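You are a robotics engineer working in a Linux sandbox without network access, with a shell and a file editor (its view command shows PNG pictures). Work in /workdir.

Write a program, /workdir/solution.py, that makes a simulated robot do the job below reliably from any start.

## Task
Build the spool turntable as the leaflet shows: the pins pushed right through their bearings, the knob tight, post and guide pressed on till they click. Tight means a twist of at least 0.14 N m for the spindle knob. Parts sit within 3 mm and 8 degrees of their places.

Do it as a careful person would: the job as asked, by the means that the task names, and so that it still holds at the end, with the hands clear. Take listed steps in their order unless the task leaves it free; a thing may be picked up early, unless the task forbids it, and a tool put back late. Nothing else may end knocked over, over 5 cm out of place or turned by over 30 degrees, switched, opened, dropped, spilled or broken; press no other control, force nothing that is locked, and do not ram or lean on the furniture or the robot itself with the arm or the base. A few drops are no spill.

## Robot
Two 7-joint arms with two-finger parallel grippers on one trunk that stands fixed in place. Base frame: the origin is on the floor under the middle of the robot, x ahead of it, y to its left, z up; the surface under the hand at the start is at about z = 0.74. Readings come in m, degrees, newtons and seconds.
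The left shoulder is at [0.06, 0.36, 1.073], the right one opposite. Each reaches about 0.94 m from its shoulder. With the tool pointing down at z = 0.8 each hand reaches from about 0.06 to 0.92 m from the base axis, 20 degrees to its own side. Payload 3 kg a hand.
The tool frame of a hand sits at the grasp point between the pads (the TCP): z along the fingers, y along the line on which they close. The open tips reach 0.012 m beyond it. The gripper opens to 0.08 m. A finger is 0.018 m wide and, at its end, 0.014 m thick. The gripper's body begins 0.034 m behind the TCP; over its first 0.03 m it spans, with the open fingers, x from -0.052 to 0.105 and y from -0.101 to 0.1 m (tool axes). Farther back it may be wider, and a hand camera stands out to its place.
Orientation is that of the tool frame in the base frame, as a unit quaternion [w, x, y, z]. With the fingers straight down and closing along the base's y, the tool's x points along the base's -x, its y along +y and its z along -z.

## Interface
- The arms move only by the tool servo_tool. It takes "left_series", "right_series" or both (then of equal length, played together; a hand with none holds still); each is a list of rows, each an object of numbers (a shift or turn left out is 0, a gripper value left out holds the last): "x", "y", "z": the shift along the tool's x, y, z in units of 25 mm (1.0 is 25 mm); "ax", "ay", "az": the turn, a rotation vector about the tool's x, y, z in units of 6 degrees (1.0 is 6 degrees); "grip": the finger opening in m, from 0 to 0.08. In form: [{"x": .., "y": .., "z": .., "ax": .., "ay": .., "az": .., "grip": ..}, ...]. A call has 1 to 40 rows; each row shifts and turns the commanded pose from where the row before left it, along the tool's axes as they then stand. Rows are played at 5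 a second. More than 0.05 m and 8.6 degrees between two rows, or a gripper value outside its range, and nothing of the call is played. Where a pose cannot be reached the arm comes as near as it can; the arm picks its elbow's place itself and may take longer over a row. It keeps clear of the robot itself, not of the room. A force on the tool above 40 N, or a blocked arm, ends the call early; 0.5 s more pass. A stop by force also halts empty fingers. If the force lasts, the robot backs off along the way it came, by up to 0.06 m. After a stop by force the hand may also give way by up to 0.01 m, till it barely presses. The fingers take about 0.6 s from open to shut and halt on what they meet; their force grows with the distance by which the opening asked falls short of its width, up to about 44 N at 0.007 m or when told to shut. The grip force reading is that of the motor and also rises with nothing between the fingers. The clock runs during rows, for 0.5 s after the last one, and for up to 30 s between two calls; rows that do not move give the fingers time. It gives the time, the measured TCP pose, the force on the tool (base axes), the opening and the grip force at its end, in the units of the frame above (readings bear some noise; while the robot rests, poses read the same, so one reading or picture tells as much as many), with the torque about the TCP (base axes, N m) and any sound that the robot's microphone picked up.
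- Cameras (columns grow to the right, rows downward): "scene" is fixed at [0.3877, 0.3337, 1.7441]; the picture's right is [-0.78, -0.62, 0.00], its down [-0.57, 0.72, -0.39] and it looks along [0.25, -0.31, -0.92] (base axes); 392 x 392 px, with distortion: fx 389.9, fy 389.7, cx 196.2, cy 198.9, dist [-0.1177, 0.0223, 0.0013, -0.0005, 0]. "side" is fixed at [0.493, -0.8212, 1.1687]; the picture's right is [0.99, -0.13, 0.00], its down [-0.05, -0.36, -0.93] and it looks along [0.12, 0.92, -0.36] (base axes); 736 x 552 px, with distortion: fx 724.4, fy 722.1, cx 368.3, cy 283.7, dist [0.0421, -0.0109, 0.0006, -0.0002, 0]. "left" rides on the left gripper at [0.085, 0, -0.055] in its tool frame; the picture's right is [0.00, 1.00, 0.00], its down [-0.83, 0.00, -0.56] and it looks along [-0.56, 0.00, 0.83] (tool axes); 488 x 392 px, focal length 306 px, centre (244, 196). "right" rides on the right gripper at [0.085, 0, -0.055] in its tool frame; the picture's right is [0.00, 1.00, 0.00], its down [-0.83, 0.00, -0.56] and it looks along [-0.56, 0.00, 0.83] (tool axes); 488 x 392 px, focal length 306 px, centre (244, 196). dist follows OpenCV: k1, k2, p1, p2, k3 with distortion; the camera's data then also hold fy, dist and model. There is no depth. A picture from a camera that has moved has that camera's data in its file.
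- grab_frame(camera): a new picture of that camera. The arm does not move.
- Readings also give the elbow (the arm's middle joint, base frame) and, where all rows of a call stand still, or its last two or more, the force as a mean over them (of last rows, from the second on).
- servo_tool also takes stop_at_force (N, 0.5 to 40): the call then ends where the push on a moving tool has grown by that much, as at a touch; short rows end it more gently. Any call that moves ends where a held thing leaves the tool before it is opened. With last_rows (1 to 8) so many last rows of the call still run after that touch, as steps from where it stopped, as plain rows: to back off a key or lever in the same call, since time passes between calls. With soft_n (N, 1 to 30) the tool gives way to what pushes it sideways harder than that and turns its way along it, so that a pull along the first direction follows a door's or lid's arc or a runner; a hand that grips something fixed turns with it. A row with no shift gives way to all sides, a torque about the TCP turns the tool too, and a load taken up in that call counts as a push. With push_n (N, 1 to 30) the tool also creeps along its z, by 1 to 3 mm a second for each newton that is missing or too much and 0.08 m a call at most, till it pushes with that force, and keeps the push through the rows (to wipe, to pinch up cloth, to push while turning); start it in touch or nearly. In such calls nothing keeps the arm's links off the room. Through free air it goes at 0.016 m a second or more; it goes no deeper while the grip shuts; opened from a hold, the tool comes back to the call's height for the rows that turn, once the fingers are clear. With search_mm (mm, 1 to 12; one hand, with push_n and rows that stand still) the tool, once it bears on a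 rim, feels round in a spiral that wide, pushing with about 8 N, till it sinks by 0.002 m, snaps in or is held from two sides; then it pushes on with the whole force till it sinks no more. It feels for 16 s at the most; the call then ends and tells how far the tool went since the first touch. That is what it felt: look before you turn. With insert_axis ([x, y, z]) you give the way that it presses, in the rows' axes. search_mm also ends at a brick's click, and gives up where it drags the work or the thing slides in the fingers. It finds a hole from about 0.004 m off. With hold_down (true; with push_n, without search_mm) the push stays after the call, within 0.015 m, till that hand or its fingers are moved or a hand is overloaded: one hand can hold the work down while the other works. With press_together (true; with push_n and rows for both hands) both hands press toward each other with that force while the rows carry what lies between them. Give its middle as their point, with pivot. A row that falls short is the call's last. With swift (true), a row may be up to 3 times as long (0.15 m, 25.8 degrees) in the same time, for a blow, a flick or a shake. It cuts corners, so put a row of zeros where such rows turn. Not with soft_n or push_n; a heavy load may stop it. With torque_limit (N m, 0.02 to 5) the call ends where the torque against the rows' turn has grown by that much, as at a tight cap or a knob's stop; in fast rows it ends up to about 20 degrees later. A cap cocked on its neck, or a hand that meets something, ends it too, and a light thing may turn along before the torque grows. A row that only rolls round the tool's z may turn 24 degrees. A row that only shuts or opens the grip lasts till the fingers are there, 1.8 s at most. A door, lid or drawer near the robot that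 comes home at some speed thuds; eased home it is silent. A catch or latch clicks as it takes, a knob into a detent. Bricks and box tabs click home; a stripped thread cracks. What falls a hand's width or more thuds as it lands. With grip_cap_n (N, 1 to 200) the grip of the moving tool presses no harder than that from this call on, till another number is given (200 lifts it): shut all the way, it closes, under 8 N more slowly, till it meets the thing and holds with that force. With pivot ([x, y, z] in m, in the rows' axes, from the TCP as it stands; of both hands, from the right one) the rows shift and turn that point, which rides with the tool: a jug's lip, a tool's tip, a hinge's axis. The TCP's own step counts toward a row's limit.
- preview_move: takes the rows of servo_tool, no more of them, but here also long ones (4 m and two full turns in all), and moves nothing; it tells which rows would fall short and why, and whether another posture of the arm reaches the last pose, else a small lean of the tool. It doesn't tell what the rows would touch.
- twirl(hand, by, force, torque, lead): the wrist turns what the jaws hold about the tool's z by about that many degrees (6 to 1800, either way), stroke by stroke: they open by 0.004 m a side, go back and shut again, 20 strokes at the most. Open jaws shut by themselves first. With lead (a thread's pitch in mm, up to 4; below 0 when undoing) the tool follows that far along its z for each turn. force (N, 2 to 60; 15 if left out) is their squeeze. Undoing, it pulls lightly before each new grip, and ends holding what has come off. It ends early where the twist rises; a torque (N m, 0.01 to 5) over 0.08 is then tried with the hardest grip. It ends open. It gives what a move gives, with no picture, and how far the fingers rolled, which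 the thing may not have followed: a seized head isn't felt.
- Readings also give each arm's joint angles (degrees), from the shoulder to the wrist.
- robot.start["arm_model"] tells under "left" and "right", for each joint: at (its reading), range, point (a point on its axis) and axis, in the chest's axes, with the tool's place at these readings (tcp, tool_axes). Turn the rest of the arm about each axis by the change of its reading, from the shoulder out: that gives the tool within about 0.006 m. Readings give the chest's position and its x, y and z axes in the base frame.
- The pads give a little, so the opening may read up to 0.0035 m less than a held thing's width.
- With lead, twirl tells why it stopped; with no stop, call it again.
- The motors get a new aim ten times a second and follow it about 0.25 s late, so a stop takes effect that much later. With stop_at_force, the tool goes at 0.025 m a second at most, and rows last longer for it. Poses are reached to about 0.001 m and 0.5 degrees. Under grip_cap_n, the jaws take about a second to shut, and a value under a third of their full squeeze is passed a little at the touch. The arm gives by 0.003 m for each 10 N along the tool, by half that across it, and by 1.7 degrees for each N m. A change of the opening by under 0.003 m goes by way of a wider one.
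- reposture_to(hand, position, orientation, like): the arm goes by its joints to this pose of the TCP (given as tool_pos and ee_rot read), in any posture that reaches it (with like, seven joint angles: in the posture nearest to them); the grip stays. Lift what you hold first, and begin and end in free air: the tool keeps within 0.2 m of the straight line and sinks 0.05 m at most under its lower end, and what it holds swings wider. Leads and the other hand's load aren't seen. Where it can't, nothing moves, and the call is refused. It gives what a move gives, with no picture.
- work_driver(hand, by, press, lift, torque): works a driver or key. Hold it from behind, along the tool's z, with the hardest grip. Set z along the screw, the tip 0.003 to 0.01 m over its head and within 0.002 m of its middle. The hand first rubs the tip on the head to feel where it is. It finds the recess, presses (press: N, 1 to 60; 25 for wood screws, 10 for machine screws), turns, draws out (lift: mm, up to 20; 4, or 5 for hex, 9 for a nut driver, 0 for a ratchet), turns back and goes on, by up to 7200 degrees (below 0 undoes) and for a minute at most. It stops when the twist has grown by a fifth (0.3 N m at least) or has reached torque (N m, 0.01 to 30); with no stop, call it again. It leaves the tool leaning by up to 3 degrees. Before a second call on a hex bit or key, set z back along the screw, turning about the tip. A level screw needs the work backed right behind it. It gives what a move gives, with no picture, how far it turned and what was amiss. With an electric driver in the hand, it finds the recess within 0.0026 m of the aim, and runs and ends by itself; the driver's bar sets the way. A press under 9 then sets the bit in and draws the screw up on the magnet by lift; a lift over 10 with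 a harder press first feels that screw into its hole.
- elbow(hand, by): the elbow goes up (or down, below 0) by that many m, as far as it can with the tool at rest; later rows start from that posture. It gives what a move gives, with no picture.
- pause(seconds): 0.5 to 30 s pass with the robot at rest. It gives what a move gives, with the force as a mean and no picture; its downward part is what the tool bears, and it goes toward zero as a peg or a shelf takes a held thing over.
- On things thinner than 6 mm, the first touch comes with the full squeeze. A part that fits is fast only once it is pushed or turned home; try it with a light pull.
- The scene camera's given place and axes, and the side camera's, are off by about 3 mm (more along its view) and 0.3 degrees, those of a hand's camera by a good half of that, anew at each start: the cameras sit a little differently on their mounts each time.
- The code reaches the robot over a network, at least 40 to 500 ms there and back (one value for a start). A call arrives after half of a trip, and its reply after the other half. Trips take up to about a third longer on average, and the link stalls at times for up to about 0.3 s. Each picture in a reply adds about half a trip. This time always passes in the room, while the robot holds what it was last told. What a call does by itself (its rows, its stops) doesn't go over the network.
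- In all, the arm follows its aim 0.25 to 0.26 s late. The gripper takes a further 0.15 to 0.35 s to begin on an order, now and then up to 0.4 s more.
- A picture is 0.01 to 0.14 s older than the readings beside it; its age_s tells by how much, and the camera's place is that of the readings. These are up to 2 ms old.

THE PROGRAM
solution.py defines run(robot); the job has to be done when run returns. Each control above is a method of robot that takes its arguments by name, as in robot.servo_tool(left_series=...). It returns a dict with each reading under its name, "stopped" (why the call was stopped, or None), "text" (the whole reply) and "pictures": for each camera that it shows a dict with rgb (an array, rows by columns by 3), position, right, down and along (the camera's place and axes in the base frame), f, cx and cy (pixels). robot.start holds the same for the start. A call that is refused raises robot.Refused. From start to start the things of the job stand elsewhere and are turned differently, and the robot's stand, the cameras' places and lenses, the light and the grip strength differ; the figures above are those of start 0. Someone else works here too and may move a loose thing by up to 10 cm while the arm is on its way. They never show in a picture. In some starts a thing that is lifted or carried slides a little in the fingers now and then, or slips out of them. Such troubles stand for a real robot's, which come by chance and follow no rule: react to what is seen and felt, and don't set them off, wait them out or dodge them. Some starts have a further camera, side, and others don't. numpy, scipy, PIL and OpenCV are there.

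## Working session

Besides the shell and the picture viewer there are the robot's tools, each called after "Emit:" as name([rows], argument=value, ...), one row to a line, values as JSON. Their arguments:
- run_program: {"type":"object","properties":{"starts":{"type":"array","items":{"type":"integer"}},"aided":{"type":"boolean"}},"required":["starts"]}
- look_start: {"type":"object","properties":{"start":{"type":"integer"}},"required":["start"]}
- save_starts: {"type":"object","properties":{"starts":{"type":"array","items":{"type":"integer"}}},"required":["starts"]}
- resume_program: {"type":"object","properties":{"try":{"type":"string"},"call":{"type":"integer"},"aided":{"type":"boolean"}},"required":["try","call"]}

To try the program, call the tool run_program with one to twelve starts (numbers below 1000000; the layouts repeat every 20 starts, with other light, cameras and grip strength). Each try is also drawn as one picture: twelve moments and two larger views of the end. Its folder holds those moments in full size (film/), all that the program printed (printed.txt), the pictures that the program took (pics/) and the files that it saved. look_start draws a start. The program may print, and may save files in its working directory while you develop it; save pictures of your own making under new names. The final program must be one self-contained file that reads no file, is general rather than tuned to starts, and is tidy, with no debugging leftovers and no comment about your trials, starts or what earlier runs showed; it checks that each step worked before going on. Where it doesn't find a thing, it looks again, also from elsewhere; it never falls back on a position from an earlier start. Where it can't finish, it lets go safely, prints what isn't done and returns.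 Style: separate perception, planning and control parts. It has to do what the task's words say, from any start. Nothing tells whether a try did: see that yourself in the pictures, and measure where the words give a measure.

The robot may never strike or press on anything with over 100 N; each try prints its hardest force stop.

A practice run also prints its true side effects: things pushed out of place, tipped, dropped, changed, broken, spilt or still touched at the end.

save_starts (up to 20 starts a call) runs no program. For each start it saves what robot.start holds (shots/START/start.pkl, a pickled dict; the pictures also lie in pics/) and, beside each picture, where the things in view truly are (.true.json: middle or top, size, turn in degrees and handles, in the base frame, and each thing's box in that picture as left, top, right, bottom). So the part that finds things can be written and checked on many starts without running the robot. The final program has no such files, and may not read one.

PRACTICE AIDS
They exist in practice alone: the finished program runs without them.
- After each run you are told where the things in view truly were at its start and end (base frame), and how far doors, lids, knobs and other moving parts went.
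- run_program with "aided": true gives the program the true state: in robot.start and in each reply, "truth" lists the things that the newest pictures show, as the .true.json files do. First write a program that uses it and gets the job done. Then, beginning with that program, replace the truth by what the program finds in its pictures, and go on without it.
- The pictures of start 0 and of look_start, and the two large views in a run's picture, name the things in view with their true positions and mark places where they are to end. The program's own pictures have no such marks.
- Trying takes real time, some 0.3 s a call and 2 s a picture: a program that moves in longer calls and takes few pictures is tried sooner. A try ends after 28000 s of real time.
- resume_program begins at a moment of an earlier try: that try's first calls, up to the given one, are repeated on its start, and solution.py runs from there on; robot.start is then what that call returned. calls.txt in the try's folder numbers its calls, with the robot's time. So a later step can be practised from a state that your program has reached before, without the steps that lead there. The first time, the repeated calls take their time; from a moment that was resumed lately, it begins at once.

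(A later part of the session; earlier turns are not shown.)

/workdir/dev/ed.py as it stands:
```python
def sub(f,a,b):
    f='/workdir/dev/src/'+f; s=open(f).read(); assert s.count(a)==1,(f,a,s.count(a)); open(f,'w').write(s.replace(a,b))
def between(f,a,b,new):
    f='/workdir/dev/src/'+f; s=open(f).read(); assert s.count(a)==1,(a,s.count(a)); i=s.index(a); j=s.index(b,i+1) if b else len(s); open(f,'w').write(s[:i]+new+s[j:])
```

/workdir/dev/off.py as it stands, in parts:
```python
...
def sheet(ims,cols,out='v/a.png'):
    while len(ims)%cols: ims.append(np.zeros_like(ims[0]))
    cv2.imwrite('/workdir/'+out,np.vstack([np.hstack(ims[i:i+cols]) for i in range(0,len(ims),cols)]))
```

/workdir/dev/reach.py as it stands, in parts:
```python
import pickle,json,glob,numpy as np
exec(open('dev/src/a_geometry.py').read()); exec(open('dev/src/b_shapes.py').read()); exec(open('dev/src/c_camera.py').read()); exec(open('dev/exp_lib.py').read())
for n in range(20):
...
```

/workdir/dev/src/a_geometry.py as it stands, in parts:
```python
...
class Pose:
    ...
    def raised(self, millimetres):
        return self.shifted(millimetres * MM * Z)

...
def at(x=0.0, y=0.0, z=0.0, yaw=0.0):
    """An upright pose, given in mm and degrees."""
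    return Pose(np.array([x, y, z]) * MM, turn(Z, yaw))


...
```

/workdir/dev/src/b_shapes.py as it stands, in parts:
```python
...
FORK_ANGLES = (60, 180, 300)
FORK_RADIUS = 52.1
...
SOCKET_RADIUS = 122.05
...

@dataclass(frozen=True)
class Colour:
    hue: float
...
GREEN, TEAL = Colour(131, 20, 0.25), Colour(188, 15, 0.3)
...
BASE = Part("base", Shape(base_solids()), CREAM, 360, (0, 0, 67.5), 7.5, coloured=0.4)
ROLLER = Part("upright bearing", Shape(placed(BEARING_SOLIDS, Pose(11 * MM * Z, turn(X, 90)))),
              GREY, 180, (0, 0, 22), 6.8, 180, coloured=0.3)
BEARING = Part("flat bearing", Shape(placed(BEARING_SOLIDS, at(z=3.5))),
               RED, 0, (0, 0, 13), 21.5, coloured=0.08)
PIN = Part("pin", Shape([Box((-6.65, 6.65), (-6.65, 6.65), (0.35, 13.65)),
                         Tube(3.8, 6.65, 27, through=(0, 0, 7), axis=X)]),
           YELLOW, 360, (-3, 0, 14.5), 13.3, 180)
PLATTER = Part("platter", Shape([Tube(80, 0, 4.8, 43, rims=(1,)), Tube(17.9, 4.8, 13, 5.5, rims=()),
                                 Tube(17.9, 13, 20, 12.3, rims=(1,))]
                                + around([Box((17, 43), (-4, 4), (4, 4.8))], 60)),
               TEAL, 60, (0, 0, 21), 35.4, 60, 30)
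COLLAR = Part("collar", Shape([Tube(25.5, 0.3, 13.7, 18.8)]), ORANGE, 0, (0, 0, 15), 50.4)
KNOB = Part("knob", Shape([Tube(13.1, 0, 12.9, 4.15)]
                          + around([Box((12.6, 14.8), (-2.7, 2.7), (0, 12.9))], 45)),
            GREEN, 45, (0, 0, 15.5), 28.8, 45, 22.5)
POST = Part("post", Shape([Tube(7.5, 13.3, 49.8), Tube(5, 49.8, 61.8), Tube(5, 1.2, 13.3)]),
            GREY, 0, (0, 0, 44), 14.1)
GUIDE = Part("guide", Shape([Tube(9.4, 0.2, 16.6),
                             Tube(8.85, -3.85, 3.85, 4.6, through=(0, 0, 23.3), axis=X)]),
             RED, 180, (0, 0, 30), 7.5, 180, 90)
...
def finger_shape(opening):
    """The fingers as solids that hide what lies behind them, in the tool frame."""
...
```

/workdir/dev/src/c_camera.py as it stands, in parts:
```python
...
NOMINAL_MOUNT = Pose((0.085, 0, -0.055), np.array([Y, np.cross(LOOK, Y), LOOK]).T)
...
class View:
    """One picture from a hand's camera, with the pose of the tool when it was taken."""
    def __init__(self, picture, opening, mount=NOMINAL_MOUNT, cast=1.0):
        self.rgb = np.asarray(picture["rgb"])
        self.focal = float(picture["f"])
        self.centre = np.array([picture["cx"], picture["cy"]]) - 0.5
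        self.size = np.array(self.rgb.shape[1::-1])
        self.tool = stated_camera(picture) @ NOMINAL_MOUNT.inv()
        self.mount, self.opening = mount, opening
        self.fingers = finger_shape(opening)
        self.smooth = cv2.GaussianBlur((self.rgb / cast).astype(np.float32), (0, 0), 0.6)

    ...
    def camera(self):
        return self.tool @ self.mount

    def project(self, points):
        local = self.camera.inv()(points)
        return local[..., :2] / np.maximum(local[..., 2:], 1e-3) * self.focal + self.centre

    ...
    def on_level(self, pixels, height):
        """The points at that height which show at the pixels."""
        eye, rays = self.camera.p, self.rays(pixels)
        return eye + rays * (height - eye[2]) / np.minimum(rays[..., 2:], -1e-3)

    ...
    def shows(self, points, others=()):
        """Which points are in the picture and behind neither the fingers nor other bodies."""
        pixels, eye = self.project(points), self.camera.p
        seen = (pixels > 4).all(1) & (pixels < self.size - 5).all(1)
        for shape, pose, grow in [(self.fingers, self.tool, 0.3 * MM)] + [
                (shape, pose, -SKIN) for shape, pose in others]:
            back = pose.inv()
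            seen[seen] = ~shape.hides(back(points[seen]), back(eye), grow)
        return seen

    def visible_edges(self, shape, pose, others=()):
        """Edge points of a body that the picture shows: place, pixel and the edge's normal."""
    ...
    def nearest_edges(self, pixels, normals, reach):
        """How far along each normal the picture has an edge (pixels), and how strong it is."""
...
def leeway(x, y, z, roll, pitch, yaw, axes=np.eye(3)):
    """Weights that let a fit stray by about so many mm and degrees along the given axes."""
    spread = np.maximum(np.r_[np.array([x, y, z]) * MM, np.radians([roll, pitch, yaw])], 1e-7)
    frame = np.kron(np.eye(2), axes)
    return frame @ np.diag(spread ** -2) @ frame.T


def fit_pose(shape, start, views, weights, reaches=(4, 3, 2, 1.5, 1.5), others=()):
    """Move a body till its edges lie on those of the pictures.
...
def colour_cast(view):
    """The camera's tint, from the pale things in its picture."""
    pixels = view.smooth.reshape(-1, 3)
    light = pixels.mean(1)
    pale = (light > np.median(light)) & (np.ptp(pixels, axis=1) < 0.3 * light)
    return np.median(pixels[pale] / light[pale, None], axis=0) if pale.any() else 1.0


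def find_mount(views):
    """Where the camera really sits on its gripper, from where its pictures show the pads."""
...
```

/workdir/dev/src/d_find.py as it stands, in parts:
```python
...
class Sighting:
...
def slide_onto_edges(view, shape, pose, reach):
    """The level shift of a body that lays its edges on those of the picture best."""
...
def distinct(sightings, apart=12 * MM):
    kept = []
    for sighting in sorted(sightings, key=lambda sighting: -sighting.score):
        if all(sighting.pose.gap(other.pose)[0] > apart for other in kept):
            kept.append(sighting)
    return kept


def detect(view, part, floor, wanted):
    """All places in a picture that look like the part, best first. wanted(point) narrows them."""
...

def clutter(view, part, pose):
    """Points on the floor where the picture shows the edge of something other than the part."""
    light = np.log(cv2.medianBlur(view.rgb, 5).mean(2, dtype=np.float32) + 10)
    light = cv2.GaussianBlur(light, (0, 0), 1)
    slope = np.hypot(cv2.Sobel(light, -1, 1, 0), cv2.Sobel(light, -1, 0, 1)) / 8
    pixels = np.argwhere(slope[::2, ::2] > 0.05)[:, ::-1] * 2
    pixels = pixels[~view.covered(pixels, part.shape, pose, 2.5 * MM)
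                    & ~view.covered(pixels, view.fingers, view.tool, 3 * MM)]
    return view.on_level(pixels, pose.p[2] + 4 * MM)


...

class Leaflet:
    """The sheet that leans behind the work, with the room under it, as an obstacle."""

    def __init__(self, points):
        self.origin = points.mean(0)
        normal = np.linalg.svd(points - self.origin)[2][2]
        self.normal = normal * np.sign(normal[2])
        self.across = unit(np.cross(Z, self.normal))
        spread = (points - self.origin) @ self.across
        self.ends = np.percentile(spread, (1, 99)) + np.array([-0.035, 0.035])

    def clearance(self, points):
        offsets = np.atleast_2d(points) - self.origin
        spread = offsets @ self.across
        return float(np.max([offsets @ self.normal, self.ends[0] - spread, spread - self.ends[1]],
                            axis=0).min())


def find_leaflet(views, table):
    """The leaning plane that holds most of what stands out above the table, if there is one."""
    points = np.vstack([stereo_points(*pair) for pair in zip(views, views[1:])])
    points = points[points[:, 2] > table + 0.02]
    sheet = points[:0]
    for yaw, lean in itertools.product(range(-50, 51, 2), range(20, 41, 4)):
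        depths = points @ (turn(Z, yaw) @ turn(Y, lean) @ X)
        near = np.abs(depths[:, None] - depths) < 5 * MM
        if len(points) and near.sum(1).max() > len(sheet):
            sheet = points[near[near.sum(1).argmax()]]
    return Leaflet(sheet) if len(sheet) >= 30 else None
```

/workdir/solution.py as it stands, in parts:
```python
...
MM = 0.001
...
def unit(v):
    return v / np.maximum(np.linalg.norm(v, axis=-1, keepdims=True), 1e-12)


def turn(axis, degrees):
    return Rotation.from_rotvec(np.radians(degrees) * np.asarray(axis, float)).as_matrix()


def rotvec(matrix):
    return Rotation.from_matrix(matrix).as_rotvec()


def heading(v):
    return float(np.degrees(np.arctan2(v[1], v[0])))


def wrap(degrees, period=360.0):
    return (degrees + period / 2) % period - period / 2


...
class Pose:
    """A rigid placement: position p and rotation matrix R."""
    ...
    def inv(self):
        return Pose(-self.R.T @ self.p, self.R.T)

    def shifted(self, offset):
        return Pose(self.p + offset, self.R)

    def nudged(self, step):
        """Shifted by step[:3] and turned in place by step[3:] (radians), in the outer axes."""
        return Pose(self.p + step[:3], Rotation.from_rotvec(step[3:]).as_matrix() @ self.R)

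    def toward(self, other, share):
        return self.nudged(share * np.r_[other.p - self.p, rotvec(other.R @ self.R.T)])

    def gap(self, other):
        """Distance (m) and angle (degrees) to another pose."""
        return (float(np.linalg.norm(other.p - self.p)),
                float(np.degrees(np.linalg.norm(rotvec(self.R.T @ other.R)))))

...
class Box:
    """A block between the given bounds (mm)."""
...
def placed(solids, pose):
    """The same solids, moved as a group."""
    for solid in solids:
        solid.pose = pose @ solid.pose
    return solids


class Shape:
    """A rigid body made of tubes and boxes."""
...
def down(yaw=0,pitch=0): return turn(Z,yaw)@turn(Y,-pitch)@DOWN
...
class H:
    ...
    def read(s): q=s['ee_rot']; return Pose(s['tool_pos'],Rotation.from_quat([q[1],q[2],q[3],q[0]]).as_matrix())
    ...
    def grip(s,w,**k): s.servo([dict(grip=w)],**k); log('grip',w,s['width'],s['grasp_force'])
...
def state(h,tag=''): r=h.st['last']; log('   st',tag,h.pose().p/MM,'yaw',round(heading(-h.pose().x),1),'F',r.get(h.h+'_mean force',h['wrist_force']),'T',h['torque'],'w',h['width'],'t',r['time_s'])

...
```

```bash
cd /workdir/dev/src; python3 - <<'E'
exec(open('/workdir/dev/ed.py').read())
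between('d_find.py','class Leaflet:','def find_leaflet','''class Leaflet:
    """The sheet that leans behind the work, with the room under it, as an obstacle."""

    WIDTH = 0.42

    def __init__(self, points):
        self.origin = points.mean(0)
        normal = np.linalg.svd(points - self.origin)[2][2]
        self.normal = normal * np.sign(normal[2])
        self.across = unit(np.cross(Z, self.normal))
        printed = np.percentile((points - self.origin) @ self.across, (1, 99))
        self.ends = printed + np.array([-1, 1]) * np.clip(self.WIDTH - np.ptp(printed), 0.02, 0.08)

    def clearances(self, points):
        offsets = points - self.origin
        spread = offsets @ self.across
        return np.max([offsets @ self.normal, self.ends[0] - spread, spread - self.ends[1]], axis=0)

    def hides(self, point, eye):
        """Whether the line of sight to a point passes through the sheet."""
        return self.clearances(np.linspace(point, eye, 20)).min() < -5 * MM


''')
sub('d_find.py','def clutter(','''def refine(part, pose, views):
    """Place a part that stands in the open from two pictures, the first of which found it."""
    first, second = views
    middle = pose(part.shape.middle)
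    along_sight = [pose.shifted(first.on_level(first.project(middle), middle[2] + rise) - middle)
                   for rise in np.arange(-8, 8.1, 2) * MM]
    pose = max(along_sight, key=lambda guess: slide_onto_edges(second, part.shape, guess, 3).score)
    pose = max((pose @ at(yaw=yaw) for yaw in np.arange(0, max(part.period, 1), 7.5)),
               key=lambda guess: sum(slide_onto_edges(view, part.shape, guess, 4).score
                                     for view in views))
    pose, _ = fit_pose(part.shape, pose, views, leeway(5, 5, 5, 0, 0, 8 * bool(part.period)))
    return Sighting(pose, min(edge_support(view, part.shape, pose) for view in views))


def edge_support(view, shape, pose, others=(), near=None):
    """The share of a body's visible edges, or of those near a point, that the picture has too."""
    places, pixels, normals = view.visible_edges(shape, pose, others)
    if near is not None:
        close = np.linalg.norm(places - near, axis=1) < 30 * MM
        pixels, normals = pixels[close], normals[close]
    if len(pixels) < 8:
        return 0.0
    gaps, strengths = view.nearest_edges(pixels, normals, 1.5)
    return float(np.mean((np.abs(gaps) < 1) & (strengths > 4)))


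def fit_held(view, part, grip):
    """Where a part sits between the fingers now, given where it sat (poses in the tool frame)."""
    pose, support = fit_pose(part.shape, view.tool @ grip, [view],
                             leeway(1.5, 0.4, 0.2, 0, 0, 0, view.tool.R))
    return Sighting(view.tool.inv() @ pose, support)


def clutter(''')
E
cat > e_plan.py <<'E'


# ======================================================================================
# Planning
# ======================================================================================

TABLE = 0.74
TALLEST = 92 * MM
HAND_BODY = Shape([Box((-24, 24), (-104, 104), (-35.5, -100)),
                   Box((0, 110), (-20, 20), (-46, -100))])
HAND_POINTS = np.vstack([HAND_BODY.points, finger_shape(0.06).points])


@dataclass(frozen=True)
class Step:
    """One part's place in the turntable."""
    name: str
    part: Part
    seat: Pose          # where the part ends up, in the base's frame
    lead: tuple         # the way from there to where it is just clear, in its own frame (mm)
    ledge: float = 0.0  # the height at which the fingertips land on the work (mm)


STEPS = ([Step(f"bearing {n + 1} in its fork", ROLLER, at(yaw=angle) @ at(FORK_RADIUS, 0, 10.5, 90),
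               (0, 0, 23), 29.4) for n, angle in enumerate(FORK_ANGLES)]
         + [Step(f"pin {n + 1} through its bearing", PIN, at(yaw=angle) @ at(69.6, 0, 14.4, 180),
                 (-22.5, 0, 0)) for n, angle in enumerate(FORK_ANGLES)]
         + [Step("platter on the spindle", PLATTER, at(z=32.3), (0, 0, 36)),
            Step("bearing in the hub", BEARING, at(z=46.2), (0, 0, 23), 52.3),
            Step("collar over the hub", COLLAR, at(z=37.2), (0, 0, 19)),
            Step("knob tight on the spindle", KNOB, at(z=53.7), (0, 0, 15)),
            Step("post clicked into its socket", POST, at(SOCKET_RADIUS, 0, 7.8), (0, 0, 17)),
            Step("guide clicked onto the post", GUIDE, at(SOCKET_RADIUS, 0, 58.3), (0, 0, 17))])


def pointing_down(point, yaw=0.0, lean=0.0):
    """A tool pose with the fingers down; with a lean, the camera looks down more steeply."""
    return Pose(point, turn(Z, yaw) @ turn(Y, 180 + lean))


def viewpoint(target, distance, yaw=0.0, lean=0.0):
    """The tool pose at which its camera looks at a point from that distance."""
    tool = pointing_down(target, yaw, lean)
    return tool.shifted(-tool.R @ NOMINAL_MOUNT(distance * Z))


def survey_poses(side, round_number):
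    """Viewpoints that cover one half of the table; each round looks from other places."""
    xs, ys = (((0.46, 0.68), (0.14, 0.41)), ((0.36, 0.55, 0.74), (0.05, 0.29, 0.52)))[
        round_number % 2]
    return [viewpoint((x, side * y, TABLE), 0.28, -side * 12 * (round_number % 4), 20)
            for n, y in enumerate(ys) for x in (xs if n % 2 == 0 else xs[::-1])]


class Arm:
    """What one arm can do with its tool pointing down."""

    NEAREST, FARTHEST, TWIST = 0.28, 0.77, 135

    def __init__(self, start, name):
        model = start["arm_model"][name]
        self.shoulder = np.add(start["chest position"], model["point"][0])
        self.side = int(np.sign(self.shoulder[1]))
        self.middle = np.mean(model["range"][-1]) * np.sign(model["axis"][-1][2])
        self.rest = pointing_down(self.shoulder + (0.3, 0.17 * self.side, -0.03))

    def outreach(self, tool):
        """The level way from the shoulder to the wrist."""
        return (tool((0, 0, -0.21)) - self.shoulder) * (1, 1, 0)

    def overreach(self, tool):
        """How far the wrist is beyond its easy range; below 0 if it is too close."""
        reach = np.linalg.norm(self.outreach(tool))
        return reach - np.clip(reach, self.NEAREST, self.FARTHEST)

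    def twist(self, tool):
        """How far the last joint is from the middle of its range, anticlockwise."""
        return wrap(tool.yaw - heading(self.outreach(tool)) - self.middle)

    def sweep(self, start, goal):
        """Poses along a straight move that turns the way the last joint can."""
        spin = (self.twist(goal) - self.twist(start)
                + heading(self.outreach(goal)) - heading(self.outreach(start)))
        unspun = Pose(goal.p, turn(Z, -spin) @ goal.R)
        distance, lean = start.gap(unspun)
        count = int(max(distance / 0.04, np.hypot(spin, lean) / 8)) + 1
        return [start.toward(unspun, share).nudged(np.r_[0, 0, 0, np.radians(share * spin) * Z])
                for share in np.arange(1, count + 1) / count]


class Planner:
    """Chooses tool poses and routes that are in easy reach and clear of the leaflet."""

    def __init__(self):
        self.leaflet = None

    def clearance(self, tool):
        return self.leaflet.clearances(tool(HAND_POINTS)).min() if self.leaflet else 1.0

    def cramp(self, arm, tool):
        """0 for a pose with room to spare, about 1 where it gets tight and more beyond."""
        return ((arm.overreach(tool) / 0.015) ** 2
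                + (max(abs(arm.twist(tool)) - arm.TWIST, 0) / 10) ** 2
                + (max(0.025 - self.clearance(tool), 0) / 0.012) ** 2)

    def cost(self, arm, tool):
        return self.cramp(arm, tool) + 0.2 * (tool.yaw / 180) ** 2 + 0.1 * (
            arm.twist(tool) / 180) ** 2

    def eased(self, arm, tool):
        """A pose like this one that is in easy reach and clear of the leaflet."""
        tool = tool.shifted(-arm.overreach(tool) * unit(arm.outreach(tool)))
        while self.clearance(tool) < 0.025:
            tool = tool.shifted(5 * MM * self.leaflet.normal)
        return tool

    def route(self, arm, start, goal, height):
        """Up to that height, across and down to the goal."""
        up, over = (pose.shifted(max(height - pose.p[2], 0) * Z) for pose in (start, goal))
        return [up, *(self.eased(arm, pose) for pose in arm.sweep(up, over)), over, goal]

    def best_seat(self, arm, step, base, grip):
        """Of the like ways to seat a part held so, the easiest and its cost."""
        def cost(seat):
            tool = base @ seat @ at(*step.lead) @ grip.inv()
            if step.part is KNOB:
                return self.cramp(arm, tool) + abs(arm.twist(tool) - arm.TWIST) / 180
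            return self.cost(arm, tool)
        seat = min((step.seat @ at(yaw=yaw) for yaw in range(0, 360, step.part.period or 15)),
                   key=cost)
        return seat, cost(seat)

    def best_grasp(self, arm, part, pose, obstacles, litter, later_cost):
        """The tool pose at which to take a part.

        The hand's body stays above the obstacle points, the fingers beside the litter points.
        later_cost(grip) tells how hard it will be to use the part when it is held so.
        """
        options = []
        for yaw in np.arange(part.grip_phase, 360, part.grip_step):
            tool = pose @ pointing_down(np.array(part.grip_point) * MM, yaw)
            rise = next((mm for mm in range(7) if not HAND_BODY.hides(
                tool.raised(mm).inv()(obstacles), 10 * Z, 0).any()), None)
            near = np.abs(tool.inv()(litter)) / MM
            trodden = (near[:, 0] < 13) & (np.abs(near[:, 1] - part.width / 2 - 12) < 12)
            options.append((self.cost(arm, tool) + later_cost(tool.inv() @ pose)
                            + (20 if rise is None else 0.5 * rise) + 0.05 * trodden.sum(),
                            tool.raised(6 if rise is None else rise)))
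        return min(options, key=lambda option: option[0])[1]

    def base_shift(self, base, work, litter):
        """The least slide of the base over free table that gives the arms room for the work.

        work lists (arm, step) for what is still to be done.
        """
        def cost(shift):
            moved = base.shifted(shift)
            worst = max(min(self.cramp(arm, moved @ step.seat @ at(*step.lead) @ pointing_down(
                np.array(step.part.grip_point) * MM, step.part.grip_phase + yaw))
                for yaw in (0, 180)) for arm, step in work)
            swept = np.count_nonzero(footprint(moved, litter) & ~footprint(base, litter))
            return worst + np.linalg.norm(shift) / 0.03 + 0.5 * shift.any() + 0.03 * swept
        return min([np.zeros(3)] + [length * turn(Z, way) @ X for way in range(0, 360, 20)
                                    for length in np.arange(0.015, 0.14, 0.015)], key=cost)


def footprint(base, points):
    """Which of the points lie under the base or just beside it."""
    x, y, _ = base.inv()(points).T / MM
    return (np.hypot(x, y) < 88) | ((x > 0) & (x < 148) & (np.abs(y) < 26))
E
cat > f_hand.py <<'E'


# ======================================================================================
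# Control
# ======================================================================================

WIDE_OPEN = 0.08
TIP = 12 * MM
GIVE = 0.3 * MM


class Setback(Exception):
    """Something went wrong that another attempt may mend."""


@dataclass
class Load:
    part: Part
    grip: Pose      # the part's pose in the tool frame
    origin: Pose    # where it was taken from


def rows_along(start, poses, stride):
    """Servo rows of at most that stride which lead from start through the poses."""
    rows = []
    for goal in poses:
        distance, angle = start.gap(goal)
        count = int(max(distance / stride, angle / 8.5)) + 1
        stops = [start.toward(goal, n / count) for n in range(count + 1)]
        for before, after in zip(stops, stops[1:]):
            change = before.inv() @ after
            values = np.r_[change.p / 0.025, np.degrees(rotvec(change.R)) / 6]
            rows.append(dict(zip(("x", "y", "z", "ax", "ay", "az"), values.tolist())))
        start = goal
    return rows


class Hand:
    """One arm with its gripper and camera."""

    def __init__(self, robot, name):
        self.robot, self.name, self.reply = robot, name, robot.start
        self.arm = Arm(robot.start, name)
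        self.mount, self.cast, self.bias = NOMINAL_MOUNT, 1.0, np.zeros(3)
        self.aim = self.pose
        self.load, self.clicked = None, False

    def reading(self, what):
        return self.reply[f"{self.name}_{what}"]

    @property
    def pose(self):
        orientation = Rotation.from_quat(np.roll(self.reading("ee_rot"), -1))
        return Pose(self.reading("tool_pos") + self.bias, orientation.as_matrix())

    @property
    def width(self):
        return self.reading("width")

    @property
    def travel_height(self):
        """The height at which the fingers and their load pass over everything on the table."""
        hang = self.load.grip(self.load.part.shape.points)[:, 2].max() if self.load else 0
        return TABLE + TALLEST + max(hang, TIP)

    def look(self):
        """A new picture. Its camera data place the tool better than the readings do."""
        picture = self.robot.grab_frame(camera=self.name)["pictures"][self.name]
        view = View(picture, self.width, self.mount, self.cast)
        change = view.tool.p - self.pose.p
        self.bias, self.aim = self.bias + change, self.aim.shifted(change)
        return view

    def play(self, rows, **options):
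        """Play servo rows. Tells whether they were stopped early."""
        for first in range(0, len(rows), 40):
            self.reply = self.robot.servo_tool(**{f"{self.name}_series": rows[first:first + 40]},
                                               **options)
            self.clicked |= any(sound in str(self.reply.get("heard"))
                                for sound in ("snap", "click"))
            if self.reply["stopped"]:
                return True
        return False

    def move(self, *poses, stride=0.045, opening=None):
        """Go through the poses in free air."""
        rows = rows_along(self.aim, poses, stride)
        if opening is not None:
            rows[0]["grip"] = opening
        trust = min(0.3 + self.aim.gap(poses[-1])[0] / 0.15, 1)
        if self.play(rows):
            self.aim = self.pose
            raise Setback(self.reply["stopped"])
        self.aim = Pose(poses[-1].toward(self.pose, trust).p, poses[-1].toward(self.pose, 0.3).R)

    def settle(self, goal):
        """Go to a pose close by, and correct what the arm misses it by."""
        for _ in range(3):
            self.move(goal, stride=0.01)
            if self.pose.gap(goal)[0] < 0.8 * MM:
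                return
        if self.pose.gap(goal)[0] > 4 * MM:
            raise Setback("the hand does not get to where it is sent")

    def probe(self, *poses, force=3.0, stride=1.2 * MM):
        """Go slowly along a line through the poses till the tool meets something, if it does."""
        start, goal = self.aim, poses[-1]
        touched = self.play(rows_along(start, poses, stride), stop_at_force=force)
        self.aim = goal
        if touched and "measured" in self.reply["stopped"]:
            self.aim = self.pose
        elif touched:
            way = goal.p - start.p
            self.aim = start.toward(goal, (self.pose.p - start.p) @ way / (way @ way))
        return touched

    def bear_down(self, force, rows, **options):
        """Play rows while pushing along the fingers, then ease off. Tells if they were stopped."""
        stopped = self.play(rows, push_n=force, **options)
        pushing = max(self.reading("wrist_force")[2], 0)
        self.aim = self.pose
        if pushing > 1.5:
            self.play([{"z": -pushing * GIVE / 0.025}])
        return stopped

    def roll(self, degrees):
        """Turn the tool clockwise about its fingers, in free air."""
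        count = int(abs(degrees) / 23) + 1
        self.play([{"az": degrees / count / 6}] * count)
        self.aim = self.pose

    def set_opening(self, opening):
        self.play([{"grip": float(np.clip(opening, 0, WIDE_OPEN))}])

    def release(self):
        self.set_opening(self.width + 9 * MM)
        self.load = None
E
cat > g_job.py <<'E'


# ======================================================================================
# The job
# ======================================================================================

class Bench:
    """Takes the hands and their cameras round the table and keeps track of what is on it."""

    def __init__(self, robot):
        self.hands = [Hand(robot, name) for name in ("right", "left")]
        self.planner = Planner()
        self.views, self.leads, self.rounds = [], {}, 0
        self.work, self.base, self.done = BASE, None, []

    def travel(self, hand, goal, opening=None):
        """Take a hand to a pose over the top of everything, with the other one out of the way."""
        for other in self.hands:
            if other is not hand:
                self.park(other)
        hand.move(*self.planner.route(hand.arm, hand.aim, goal, hand.travel_height),
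                  opening=opening)

    def park(self, hand):
        if hand.pose.gap(hand.arm.rest)[0] > 0.02:
            hand.move(*self.planner.route(hand.arm, hand.aim, hand.arm.rest, hand.travel_height))

    def rise(self, hand):
        if hand.aim.p[2] < hand.travel_height - 5 * MM:
            hand.move(Pose((*hand.aim.p[:2], hand.travel_height), hand.aim.R), stride=0.012)

    def look_from(self, hand, pose):
        self.rise(hand)
        pose = pose.shifted(max(hand.travel_height - pose.p[2], 0) * Z)
        self.travel(hand, self.planner.eased(hand.arm, pose), None if hand.load else WIDE_OPEN)
        return hand.look()

    def nearer_hand(self, *points):
        return min(self.hands, key=lambda hand: sum(
            np.linalg.norm((point - hand.arm.shoulder)[:2]) ** 6 for point in points))

    def get_bearings(self):
        """Find the leaflet, the true places of the cameras and the base."""
        hand = self.hands[0]
        self.planner.leaflet = find_leaflet(
            [self.look_from(hand, pointing_down((0.44, y, TABLE + 0.29), lean=-10))
             for y in (-0.08, 0.04, 0.16)], TABLE)
        for hand, views in self.survey().items():
            hand.mount, _ = find_mount(views)
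            hand.cast = np.median([colour_cast(view) * np.ones(3) for view in views], axis=0)
            for view in views:
                view.recalibrate(hand.mount, hand.cast)
        self.locate_base()

    def survey(self):
        views = {hand: [self.look_from(hand, pose)
                        for pose in survey_poses(hand.arm.side, self.rounds)]
                 for hand in self.hands if not hand.load}
        self.views, self.leads, self.rounds = sum(views.values(), []), {}, self.rounds + 1
        return views

    def spot(self, view, part):
        """What looks like a loose part of this kind in a picture, best first."""
        seats = [(self.base @ step.seat).p for step in self.done if step.part is part]
        leaflet = self.planner.leaflet

        def wanted(point):
            return (min(np.linalg.norm((point - hand.arm.shoulder)[:2]) for hand in self.hands) < 0.9
                    and not (leaflet and leaflet.hides(point, view.camera.p))
                    and all(np.linalg.norm((point - seat)[:2]) > 20 * MM for seat in seats))
        return [found for found in detect(view, part, TABLE + 3 * MM, wanted) if found.score > 0.25]

    def leads_for(self, part):
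        if part.name not in self.leads:
            found = distinct([found for view in self.views for found in self.spot(view, part)])
            self.leads[part.name] = [sighting.pose for sighting in found[:6]]
        return self.leads[part.name]

    def search(self, part):
        """Places where the part may be, likeliest first, with a new survey as they run out."""
        for again in range(3):
            if again:
                self.survey()
            while self.leads_for(part):
                yield self.leads_for(part).pop(0)

    def locate_base(self):
        for lead in itertools.chain([self.base] if self.base else [], self.search(self.work)):
            free = [hand for hand in self.hands if not hand.load or hand.load.part is not PLATTER]
            hand = max(free, key=lambda hand: hand.pose.gap(hand.arm.rest)[0])
            view = self.look_from(hand, viewpoint(lead.p, 0.33, lean=15))
            found = self.spot(view, self.work)
            if found and found[0].score > 0.35:
                self.base = found[0].pose
                return
        raise Setback("the base is nowhere to be seen")

    def track_base(self, views, loads=()):
        """Refit the base to new pictures. Tells whether it is still about where it was."""
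        pose, support = fit_pose(self.work.shape, self.base, views, leeway(5, 5, 2, 0, 0, 3),
                                 (8, 5, 3, 2, 1.5, 1.5))
        if support > 0.42:
            self.base = pose
        return support > 0.42

    def obstacles(self, part):
        """Points on the tall things that the hand's body has to stay above."""
        points = [self.base(self.work.shape.points)]
        if part is not POST and not any(step.part is POST for step in self.done):
            points += [Pose((*lead.p[:2], TABLE + 7 * MM))(POST.shape.points)
                       for lead in self.leads_for(POST)[:1]]
        return np.vstack(points)

    def add(self, step):
        """Note that a part is in place: it belongs to the base from now on."""
        shape = step.part.shape
        solids = placed((shape.core or shape).solids, step.seat)
        self.work = replace(self.work, shape=Shape(self.work.shape.solids + solids))
        if step.part is PLATTER:
            self.work = replace(self.work, colour=TEAL)
        self.done.append(step)


class Job:
    """Builds the turntable step by step."""

    ATTEMPTS = 6

    def __init__(self, robot):
        self.bench = Bench(robot)
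        self.planner = self.bench.planner
        self.fitters = {ROLLER.name: self.lay_on, PIN.name: self.slide_in,
                        PLATTER.name: self.lay_on, BEARING.name: self.press_in,
                        COLLAR.name: self.lay_on, KNOB.name: self.screw_on,
                        POST.name: self.click_on, GUIDE.name: self.click_on}

    def run(self):
        try:
            self.bench.get_bearings()
            for step in STEPS:
                self.install(step)
        except Setback as setback:
            print(f"Stopped: {setback}.")
        self.withdraw()
        left = [step.name for step in STEPS[len(self.bench.done):]]
        print(f"Not done: {', '.join(left)}." if left else "The turntable is built.")

    def install(self, step):
        bench = self.bench
        for _ in range(self.ATTEMPTS):
            try:
                hand = next((hand for hand in bench.hands if hand.load), None) or self.fetch(step)
                self.fitters[step.part.name](hand, step, self.bring(hand, step))
                self.confirm(hand, step)
                bench.add(step)
                return
            except Setback as setback:
                print(f"{step.name}: {setback}; trying again.")
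                self.regroup()
        raise Setback(f"{step.name} failed {self.ATTEMPTS} times")

    def regroup(self):
        for hand in self.bench.hands:
            if hand.load:
                hand.play([{}] * 3)
            if hand.load and hand.width < 0.5 * hand.load.part.width * MM:
                self.bench.leads_for(hand.load.part).insert(0, Pose((*hand.pose.p[:2], TABLE)))
                hand.load = None
            self.bench.rise(hand)

    def withdraw(self):
        for hand in self.bench.hands:
            self.bench.rise(hand)
            self.bench.park(hand)

    # Taking a part

    def fetch(self, step):
        """Find the part for a step and take it. Gives the hand that holds it."""
        bench, part = self.bench, step.part
        for lead in bench.search(part):
            hand = bench.nearer_hand(lead.p, bench.base.p)
            self.make_room(hand, step)
            plan = self.size_up(hand, step, lead)
            if plan:
                bench.leads_for(part).insert(0, plan[0])
                self.take(hand, part, *plan)
                bench.leads_for(part).pop(0)
                return hand
        raise Setback(f"no {part.name} is to be seen")

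    def size_up(self, hand, step, lead):
        """Look closely at what lies at a lead. Gives the part's pose and a grasp, or None."""
        bench, part = self.bench, step.part
        distance = 0.17 + 0.6 * np.ptp(part.shape.points, axis=0).max()
        first = bench.look_from(hand, viewpoint(lead(part.shape.middle), distance,
                                                -25 * hand.arm.side))
        found = bench.spot(first, part)
        if not found:
            return None
        pose = max(found, key=lambda sighting: sighting.score - 5 * sighting.pose.gap(lead)[0]).pose

        def choose(litter):
            return self.planner.best_grasp(
                hand.arm, part, pose, bench.obstacles(part), litter,
                lambda grip: self.planner.best_seat(hand.arm, step, bench.base, grip)[1])

        grasp = choose(np.zeros((0, 3)))
        above = bench.look_from(hand, grasp @ at(x=-35))
        sighting = refine(part, pose, [first, above])
        if sighting.score < 0.35:
            return None
        pose = sighting.pose
        grasp = choose(clutter(above, part, pose))
        if grasp.gap(above.tool)[1] > 25:
            above = bench.look_from(hand, grasp @ at(x=-35))
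        bench.travel(hand, grasp.raised(30), (part.width + 12) * MM)
        sighting = refine(part, pose, [above, hand.look()])
        if sighting.score < 0.4:
            return None
        turned = wrap(sighting.pose.yaw - pose.yaw, part.period or 360)
        final = Pose(sighting.pose.p, turn(Z, turned) @ pose.R)
        return final, final @ pose.inv() @ grasp

    def take(self, hand, part, pose, grasp):
        if hand.probe(grasp.raised(14), stride=4 * MM):
            raise Setback("the hand met something on the way down")
        hand.settle(grasp.raised(14))
        if hand.probe(grasp, stride=2 * MM):
            if hand.pose.p[2] > grasp.p[2] + 5 * MM:
                raise Setback("the hand met something on the way down")
            hand.move(hand.aim.raised(1))
        hand.set_opening(0)
        if abs(hand.width / MM - part.width) > 2:
            hand.release()
            raise Setback(f"the jaws did not close on the {part.name}")
        planned = grasp.inv() @ pose
        x, _, z = hand.pose.inv()(pose.p)
        hand.load = Load(part, Pose((x, planned.p[1], z), planned.R), pose)

    def make_room(self, hand, step):
        """Slide the base by its spindle if a step is awkward to reach where it stands."""
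        bench = self.bench
        if not self.planner.base_shift(bench.base, [(hand.arm, step)], np.zeros((0, 3))).any():
            return
        mover = bench.nearer_hand(bench.base.p)
        view = bench.look_from(mover, viewpoint(bench.base.p, 0.36, lean=25))
        if not bench.track_base([view]):
            bench.locate_base()
            raise Setback("the base had been moved")
        work = [(hand.arm, step)] + [(other.arm, STEPS[6]) for other in bench.hands]
        shift = self.planner.base_shift(bench.base, work, clutter(view, bench.work, bench.base))
        grasp = self.planner.best_grasp(mover.arm, BASE, bench.base, np.zeros((0, 3)),
                                        np.zeros((0, 3)), lambda grip: 0)
        bench.travel(mover, grasp.raised(20), 0.045)
        if not bench.track_base([mover.look()]) or mover.probe(grasp, stride=2 * MM):
            raise Setback("the spindle is not where it was seen")
        mover.set_opening(0)
        mover.probe(mover.aim.shifted(shift), force=6, stride=4 * MM)
        bench.base = bench.base.shifted((mover.pose.p - grasp.p) * (1, 1, 0))
        mover.release()
        bench.locate_base()

    # Putting it in

    def bring(self, hand, step):
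        """Carry the load to just short of its seat, by sight. Gives the seat's pose."""
        bench, load = self.bench, hand.load
        bench.rise(hand)
        for _ in range(3):
            seat, _ = self.planner.best_seat(hand.arm, step, bench.base, load.grip)

            def ready():
                return bench.base @ seat @ at(*step.lead) @ load.grip.inv()
            middle = ready().p if step.part in (POST, GUIDE) else bench.base.p
            overview = bench.look_from(hand, Pose(middle, ready().R))
            self.check_load(hand, overview)
            if bench.track_base([overview]):
                bench.travel(hand, ready().raised(12))
                if hand.probe(ready(), stride=3 * MM):
                    raise Setback("the hand met something on the way down")
                near = hand.look()
                self.check_load(hand, near)
                if bench.track_base([overview, near]):
                    hand.settle(ready())
                    return bench.base @ seat
            bench.locate_base()
        raise Setback("the base does not show where it should")

    def check_load(self, hand, view):
        load = hand.load
        load.grip = fit_held(view, load.part, load.grip).pose
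        view.held = [(load.part.shape, view.tool @ load.grip)]

    def sink(self, hand, step, seat, slack=2.0):
        """Lower the load till it, or the fingertips, rest within slack (mm) of where they should."""
        goal = seat @ hand.load.grip.inv()
        goal = goal.shifted(max(self.bench.base.p[2] + step.ledge * MM + TIP - goal.p[2], 0) * Z)
        if not hand.probe(goal.raised(-3.5)):
            raise Setback("nothing bears the part at its place")
        if hand.pose.p[2] > goal.p[2] + slack * MM:
            hand.bear_down(6, [{}] * 4, search_mm=3)
        if hand.pose.p[2] > goal.p[2] + slack * MM:
            raise Setback("the part does not go down")

    def lay_on(self, hand, step, seat):
        self.sink(hand, step, seat)
        hand.move(hand.aim.raised(0.7))
        hand.release()

    def press_in(self, hand, step, seat):
        """Start the bearing in its pocket, then push it home with the fingertips."""
        self.lay_on(hand, step, seat)
        hand.move(Pose(seat.p + 30 * MM * Z, hand.aim.R), stride=4 * MM)
        hand.set_opening(13 * MM)
        hand.probe(Pose(seat.p + 14 * MM * Z, hand.aim.R), force=8)

    def slide_in(self, hand, step, seat):
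        """Start the pin in its hole, then push it through while bearing on the light base."""
        goal = seat @ hand.load.grip.inv()
        started = goal.shifted(-16.5 * MM * seat.x)
        hand.probe(started)
        hand.bear_down(3, [{}] * 2 + rows_along(started, [goal], 1.5 * MM))
        hand.probe(hand.aim.shifted(((goal.p - hand.pose.p) @ seat.x + 2 * MM) * seat.x))
        hand.release()

    def click_on(self, hand, step, seat):
        hand.clicked = False
        self.sink(hand, step, seat, slack=7)
        for force in (12, 22):
            hand.probe(hand.aim.raised(-16), force=force, stride=2 * MM)
            if hand.clicked:
                break
        else:
            raise Setback("there was no click")
        hand.release()

    def screw_on(self, hand, step, seat):
        """Turn the knob down stroke by stroke, bearing on it so that the base stays put."""
        self.sink(hand, step, seat.raised(8.3), slack=1.5)
        arm, snug = hand.arm, False
        for _ in range(16):
            if snug and hand.bear_down(20, [{}] * 5 + [{"az": 0.25}] * 30, torque_limit=0.24):
                hand.release()
                self.bench.locate_base()
                return
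            rows = [{"az": 3.75}] * int((arm.twist(hand.pose) + arm.TWIST + 10) / 22.5)
            snug = hand.bear_down(8, [{}] * 2 + rows + [{}] * 2, torque_limit=0.09)
            hand.release()
            axis = hand.pose.p
            hand.roll(-45 * int((arm.TWIST + 10 - arm.twist(hand.pose)) / 45))
            hand.move(pointing_down((*axis[:2], seat(KNOB.grip_point[2] * MM * Z)[2]),
                                    hand.pose.yaw))
            hand.set_opening(0)
            if abs(hand.width / MM - KNOB.width) > 3:
                hand.release()
                raise Setback("the knob has come off the spindle")
        hand.release()
        raise Setback("the knob does not get tight")

    def confirm(self, hand, step):
        """Look whether the part sits in its place."""
        bench, shape = self.bench, step.part.shape
        seat = bench.base @ step.seat
        view = bench.look_from(hand, Pose(seat.p if step.part in (POST, GUIDE) else bench.base.p,
                                          hand.aim.R))
        view.held = [(shape, seat)]
        if not bench.track_base([view]):
            bench.locate_base()
        view.held = []
        seat = bench.base @ step.seat
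        pose, support = fit_pose(shape.core or shape, seat, [view], leeway(3, 3, 3, 0, 0, 0),
                                 others=[(bench.work.shape, bench.base)])
        if support < 0.3 or pose.gap(seat)[0] > 3 * MM:
            raise Setback("the part does not show in its place")


def run(robot):
    Job(robot).run()
E
python3 - <<'E'
exec(open('/workdir/dev/ed.py').read())
sub('c_camera.py','''        self.mount, self.opening = mount, opening
        self.fingers = finger_shape(opening)
        self.smooth =''','''        self.opening, self.fingers, self.held = opening, finger_shape(opening), []
        self.recalibrate(mount, cast)

    def recalibrate(self, mount, cast):
        self.mount = mount
        self.smooth =''')
sub('c_camera.py','for shape, pose in others]:','for shape, pose in [*others, *self.held]]:')
sub('b_shapes.py','@dataclass(frozen=True)\nclass Part','@dataclass(frozen=True, eq=False)\nclass Part')
E
cat > ../debug.py <<'E'


# ---- DEV ONLY ----
import pickle,sys,time,traceback
np.set_printoptions(suppress=True,linewidth=200,precision=1)
_S=dict(n=0,calls=0,log=None,truth=None,t=0,job=None)
def log(*a):
    _S['log']=_S['log'] or open('log.txt','w'); print(f"{_S['calls']}",*a,file=_S['log'],flush=True)
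def fp(P): return f"{P.p/MM}|{P.yaw:.0f}"
def _caller():
    f=sys._getframe(2); ns=[]
    while f and len(ns)<3:
        if f.f_code.co_name not in('w','<listcomp>','<dictcomp>','look_from'): ns.append(f.f_code.co_name)
        f=f.f_back
    return ns
def _wrap(owner,name,after=None,before=None):
    g=globals(); old=getattr(owner,name) if owner else g[name]
    def w(*a,**k):
        c=_caller()
        if before: before(c,*a,**k)
        r=old(*a,**k)
        if after: after(c,r,*a,**k)
        return r
    setattr(owner,name,w) if owner else g.__setitem__(name,w)
class _Robot:
    def __init__(s,r): s.r=r; s.start=r.start; s.Refused=r.Refused
    def __getattr__(s,n):
        def f(**k):
            _S['calls']+=1; r=getattr(s.r,n)(**k)
            if n=='grab_frame': _S['pic']=r['pictures'][k['camera']]; _S['truth']=r.get('truth')
            return r
        return f
def _pr(P): return None if P is None else (P.p,P.R)
def _look(c,v,h):
    _S['n']+=1; b=_S['job'].bench; f=f"{_S['calls']:03d}_{c[0]}"; v.tag=f
    cv2.imwrite(f+'.png',v.rgb[:,:,::-1])
    pickle.dump(dict(pic={k:x for k,x in _S['pic'].items() if k!='rgb'},mount=_pr(h.mount),cast=h.cast,w=h.width,truth=_S['truth'],hand=h.name,base=_pr(b.base),done=len(b.done),load=h.load and (h.load.part.name,_pr(h.load.grip))),open(f+'.pkl','wb'))
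_wrap(Hand,'look',_look)
def _play(c,r,h,rows,**k):
    x=[l[:200] for l in h.reply['text'].split('\n') if not l.startswith(('left_','right_','chest','time_s','left joints','right joints','stops so far')) and 'as much as was asked' not in l]
    log(' ','.' if not(k or x) else '>',h.name[0],'<'.join(c[:2]),len(rows),k or '','STOP' if r else '',fp(h.pose),'F',np.array(h.reading('wrist_force')),'Tz',h.reading('torque')[2],'w',round(h.width/MM,1),'t',round(h.reply['time_s']),x or '')
_wrap(Hand,'play',_play)
_wrap(Hand,'settle',lambda c,r,h,g:log('  settle err',(h.pose.p-g.p)/MM))
_wrap(Bench,'spot',lambda c,r,b,v,p,*a:log('  spot',p.name,v.tag,[f'{fp(s.pose)} {s.score:.2f}' for s in r[:5]]))
_wrap(None,'refine',lambda c,r,*a:log('  refine',a[0].name,fp(r.pose),round(r.score,2)))
_wrap(None,'find_mount',lambda c,r,*a:log('  mount',(r[0].p-NOMINAL_MOUNT.p)/MM,round(r[1],2)))
_wrap(None,'find_leaflet',lambda c,r,*a:log('  leaflet',r and (r.origin/MM,r.normal*100,r.ends/MM)))
_wrap(None,'fit_held',lambda c,r,v,p,g:log('  held',p.name,r.pose.p/MM,'d',(r.pose.p-g.p)/MM,np.degrees(rotvec(r.pose.R@g.R.T)),round(r.score,2)))
_wrap(None,'fit_pose',lambda c,r,s,P,*a,**k:c[0] in('track_base','confirm','seated') and log('  '+c[0],fp(r[0]),'d',(r[0].p-P.p)/MM,round(wrap(r[0].yaw-P.yaw),1),round(r[1],2)))
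def _state(c,j,step):
    b=j.bench; log('STEP',step.name); lf=b.planner.leaflet
    pickle.dump(dict(calls=_S['calls'],hands=[(_pr(h.mount),h.cast,h.bias,_pr(h.aim)) for h in b.hands],leaflet=lf and lf.__dict__,base=_pr(b.base),done=len(b.done),leads={k:[_pr(P) for P in v] for k,v in b.leads.items()},views=[(v.rgb,v.focal,v.centre,_pr(v.tool),_pr(v.mount),v.smooth,v.tag) for v in b.views]),open(f'state{len(b.done)}.pk','wb'))
_wrap(Job,'install',before=_state)
_print=print
def _setback(s,*a): Exception.__init__(s,*a); log('SETBACK',*a); _S['setbacks']=_S.get('setbacks',0)+1; assert _S['setbacks']<=MAX_SETBACKS,'dev: too many setbacks'
Setback.__init__=_setback
def _restore(b):
    s=pickle.load(open(RESUME,'rb')); _S['calls']=s['calls']
    for h,(m,c,bi,a) in zip(b.hands,s['hands']): h.mount,h.cast,h.bias,h.aim=Pose(*m),c,bi,Pose(*a)
    if s['leaflet']: b.planner.leaflet=Leaflet.__new__(Leaflet); b.planner.leaflet.__dict__=s['leaflet']
    b.base=Pose(*s['base']); b.leads={k:[Pose(*P) for P in v] for k,v in s['leads'].items()}; b.rounds=1
    for st in STEPS[:s['done']]: b.add(st)
    for rgb,f,c,t,m,sm,tag in s['views']:
        v=View(dict(rgb=rgb,f=f,cx=c[0]+.5,cy=c[1]+.5,position=(0,0,0),right=X,down=Y,along=Z),0.08,Pose(*m)); v.tool,v.smooth,v.tag=Pose(*t),sm,tag; b.views.append(v)
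def run(robot):
    if RESUME: Bench.get_bearings=_restore
    _S['job']=j=Job(_Robot(robot))
    try: j.run()
    except Exception: log(traceback.format_exc()); print(traceback.format_exc()[-400:])
    log('END done',len(j.bench.done))
E
cat > ../mk.sh <<'E'
#!/bin/bash
# mk.sh [final | MAX_SETBACKS [state.pk]]
cd /workdir/dev
if [ "$1" = final ]; then cat src/*.py > ../solution.py
else cat src/*.py debug.py > ../solution.py; echo "MAX_SETBACKS=${1:-3}" >> ../solution.py
 if [ -n "$2" ]; then echo "RESUME='/workdir/$2'" >> ../solution.py; python3 -c "import pickle;print('resume at call',pickle.load(open('/workdir/$2','rb'))['calls'])"; else echo "RESUME=None" >> ../solution.py; fi
fi
python3 -c "exec(open('/workdir/solution.py').read())"
E
cd /workdir; dev/mk.sh 3; wc -l solution.py; tail -3 runs/016_start20/calls.txt
```

```text
1500 solution.py
53 65.6 s grab_frame
54 66.7 s servo_tool
55 70.0 s servo_tool
```

```bash
cd /workdir; python3 - <<'E'
exec(open('/workdir/dev/ed.py').read())
sub('g_job.py','            for step in STEPS:\n','            for step in STEPS[len(self.bench.done):]:\n')
E
dev/mk.sh 3
```

```text
(no output)
```

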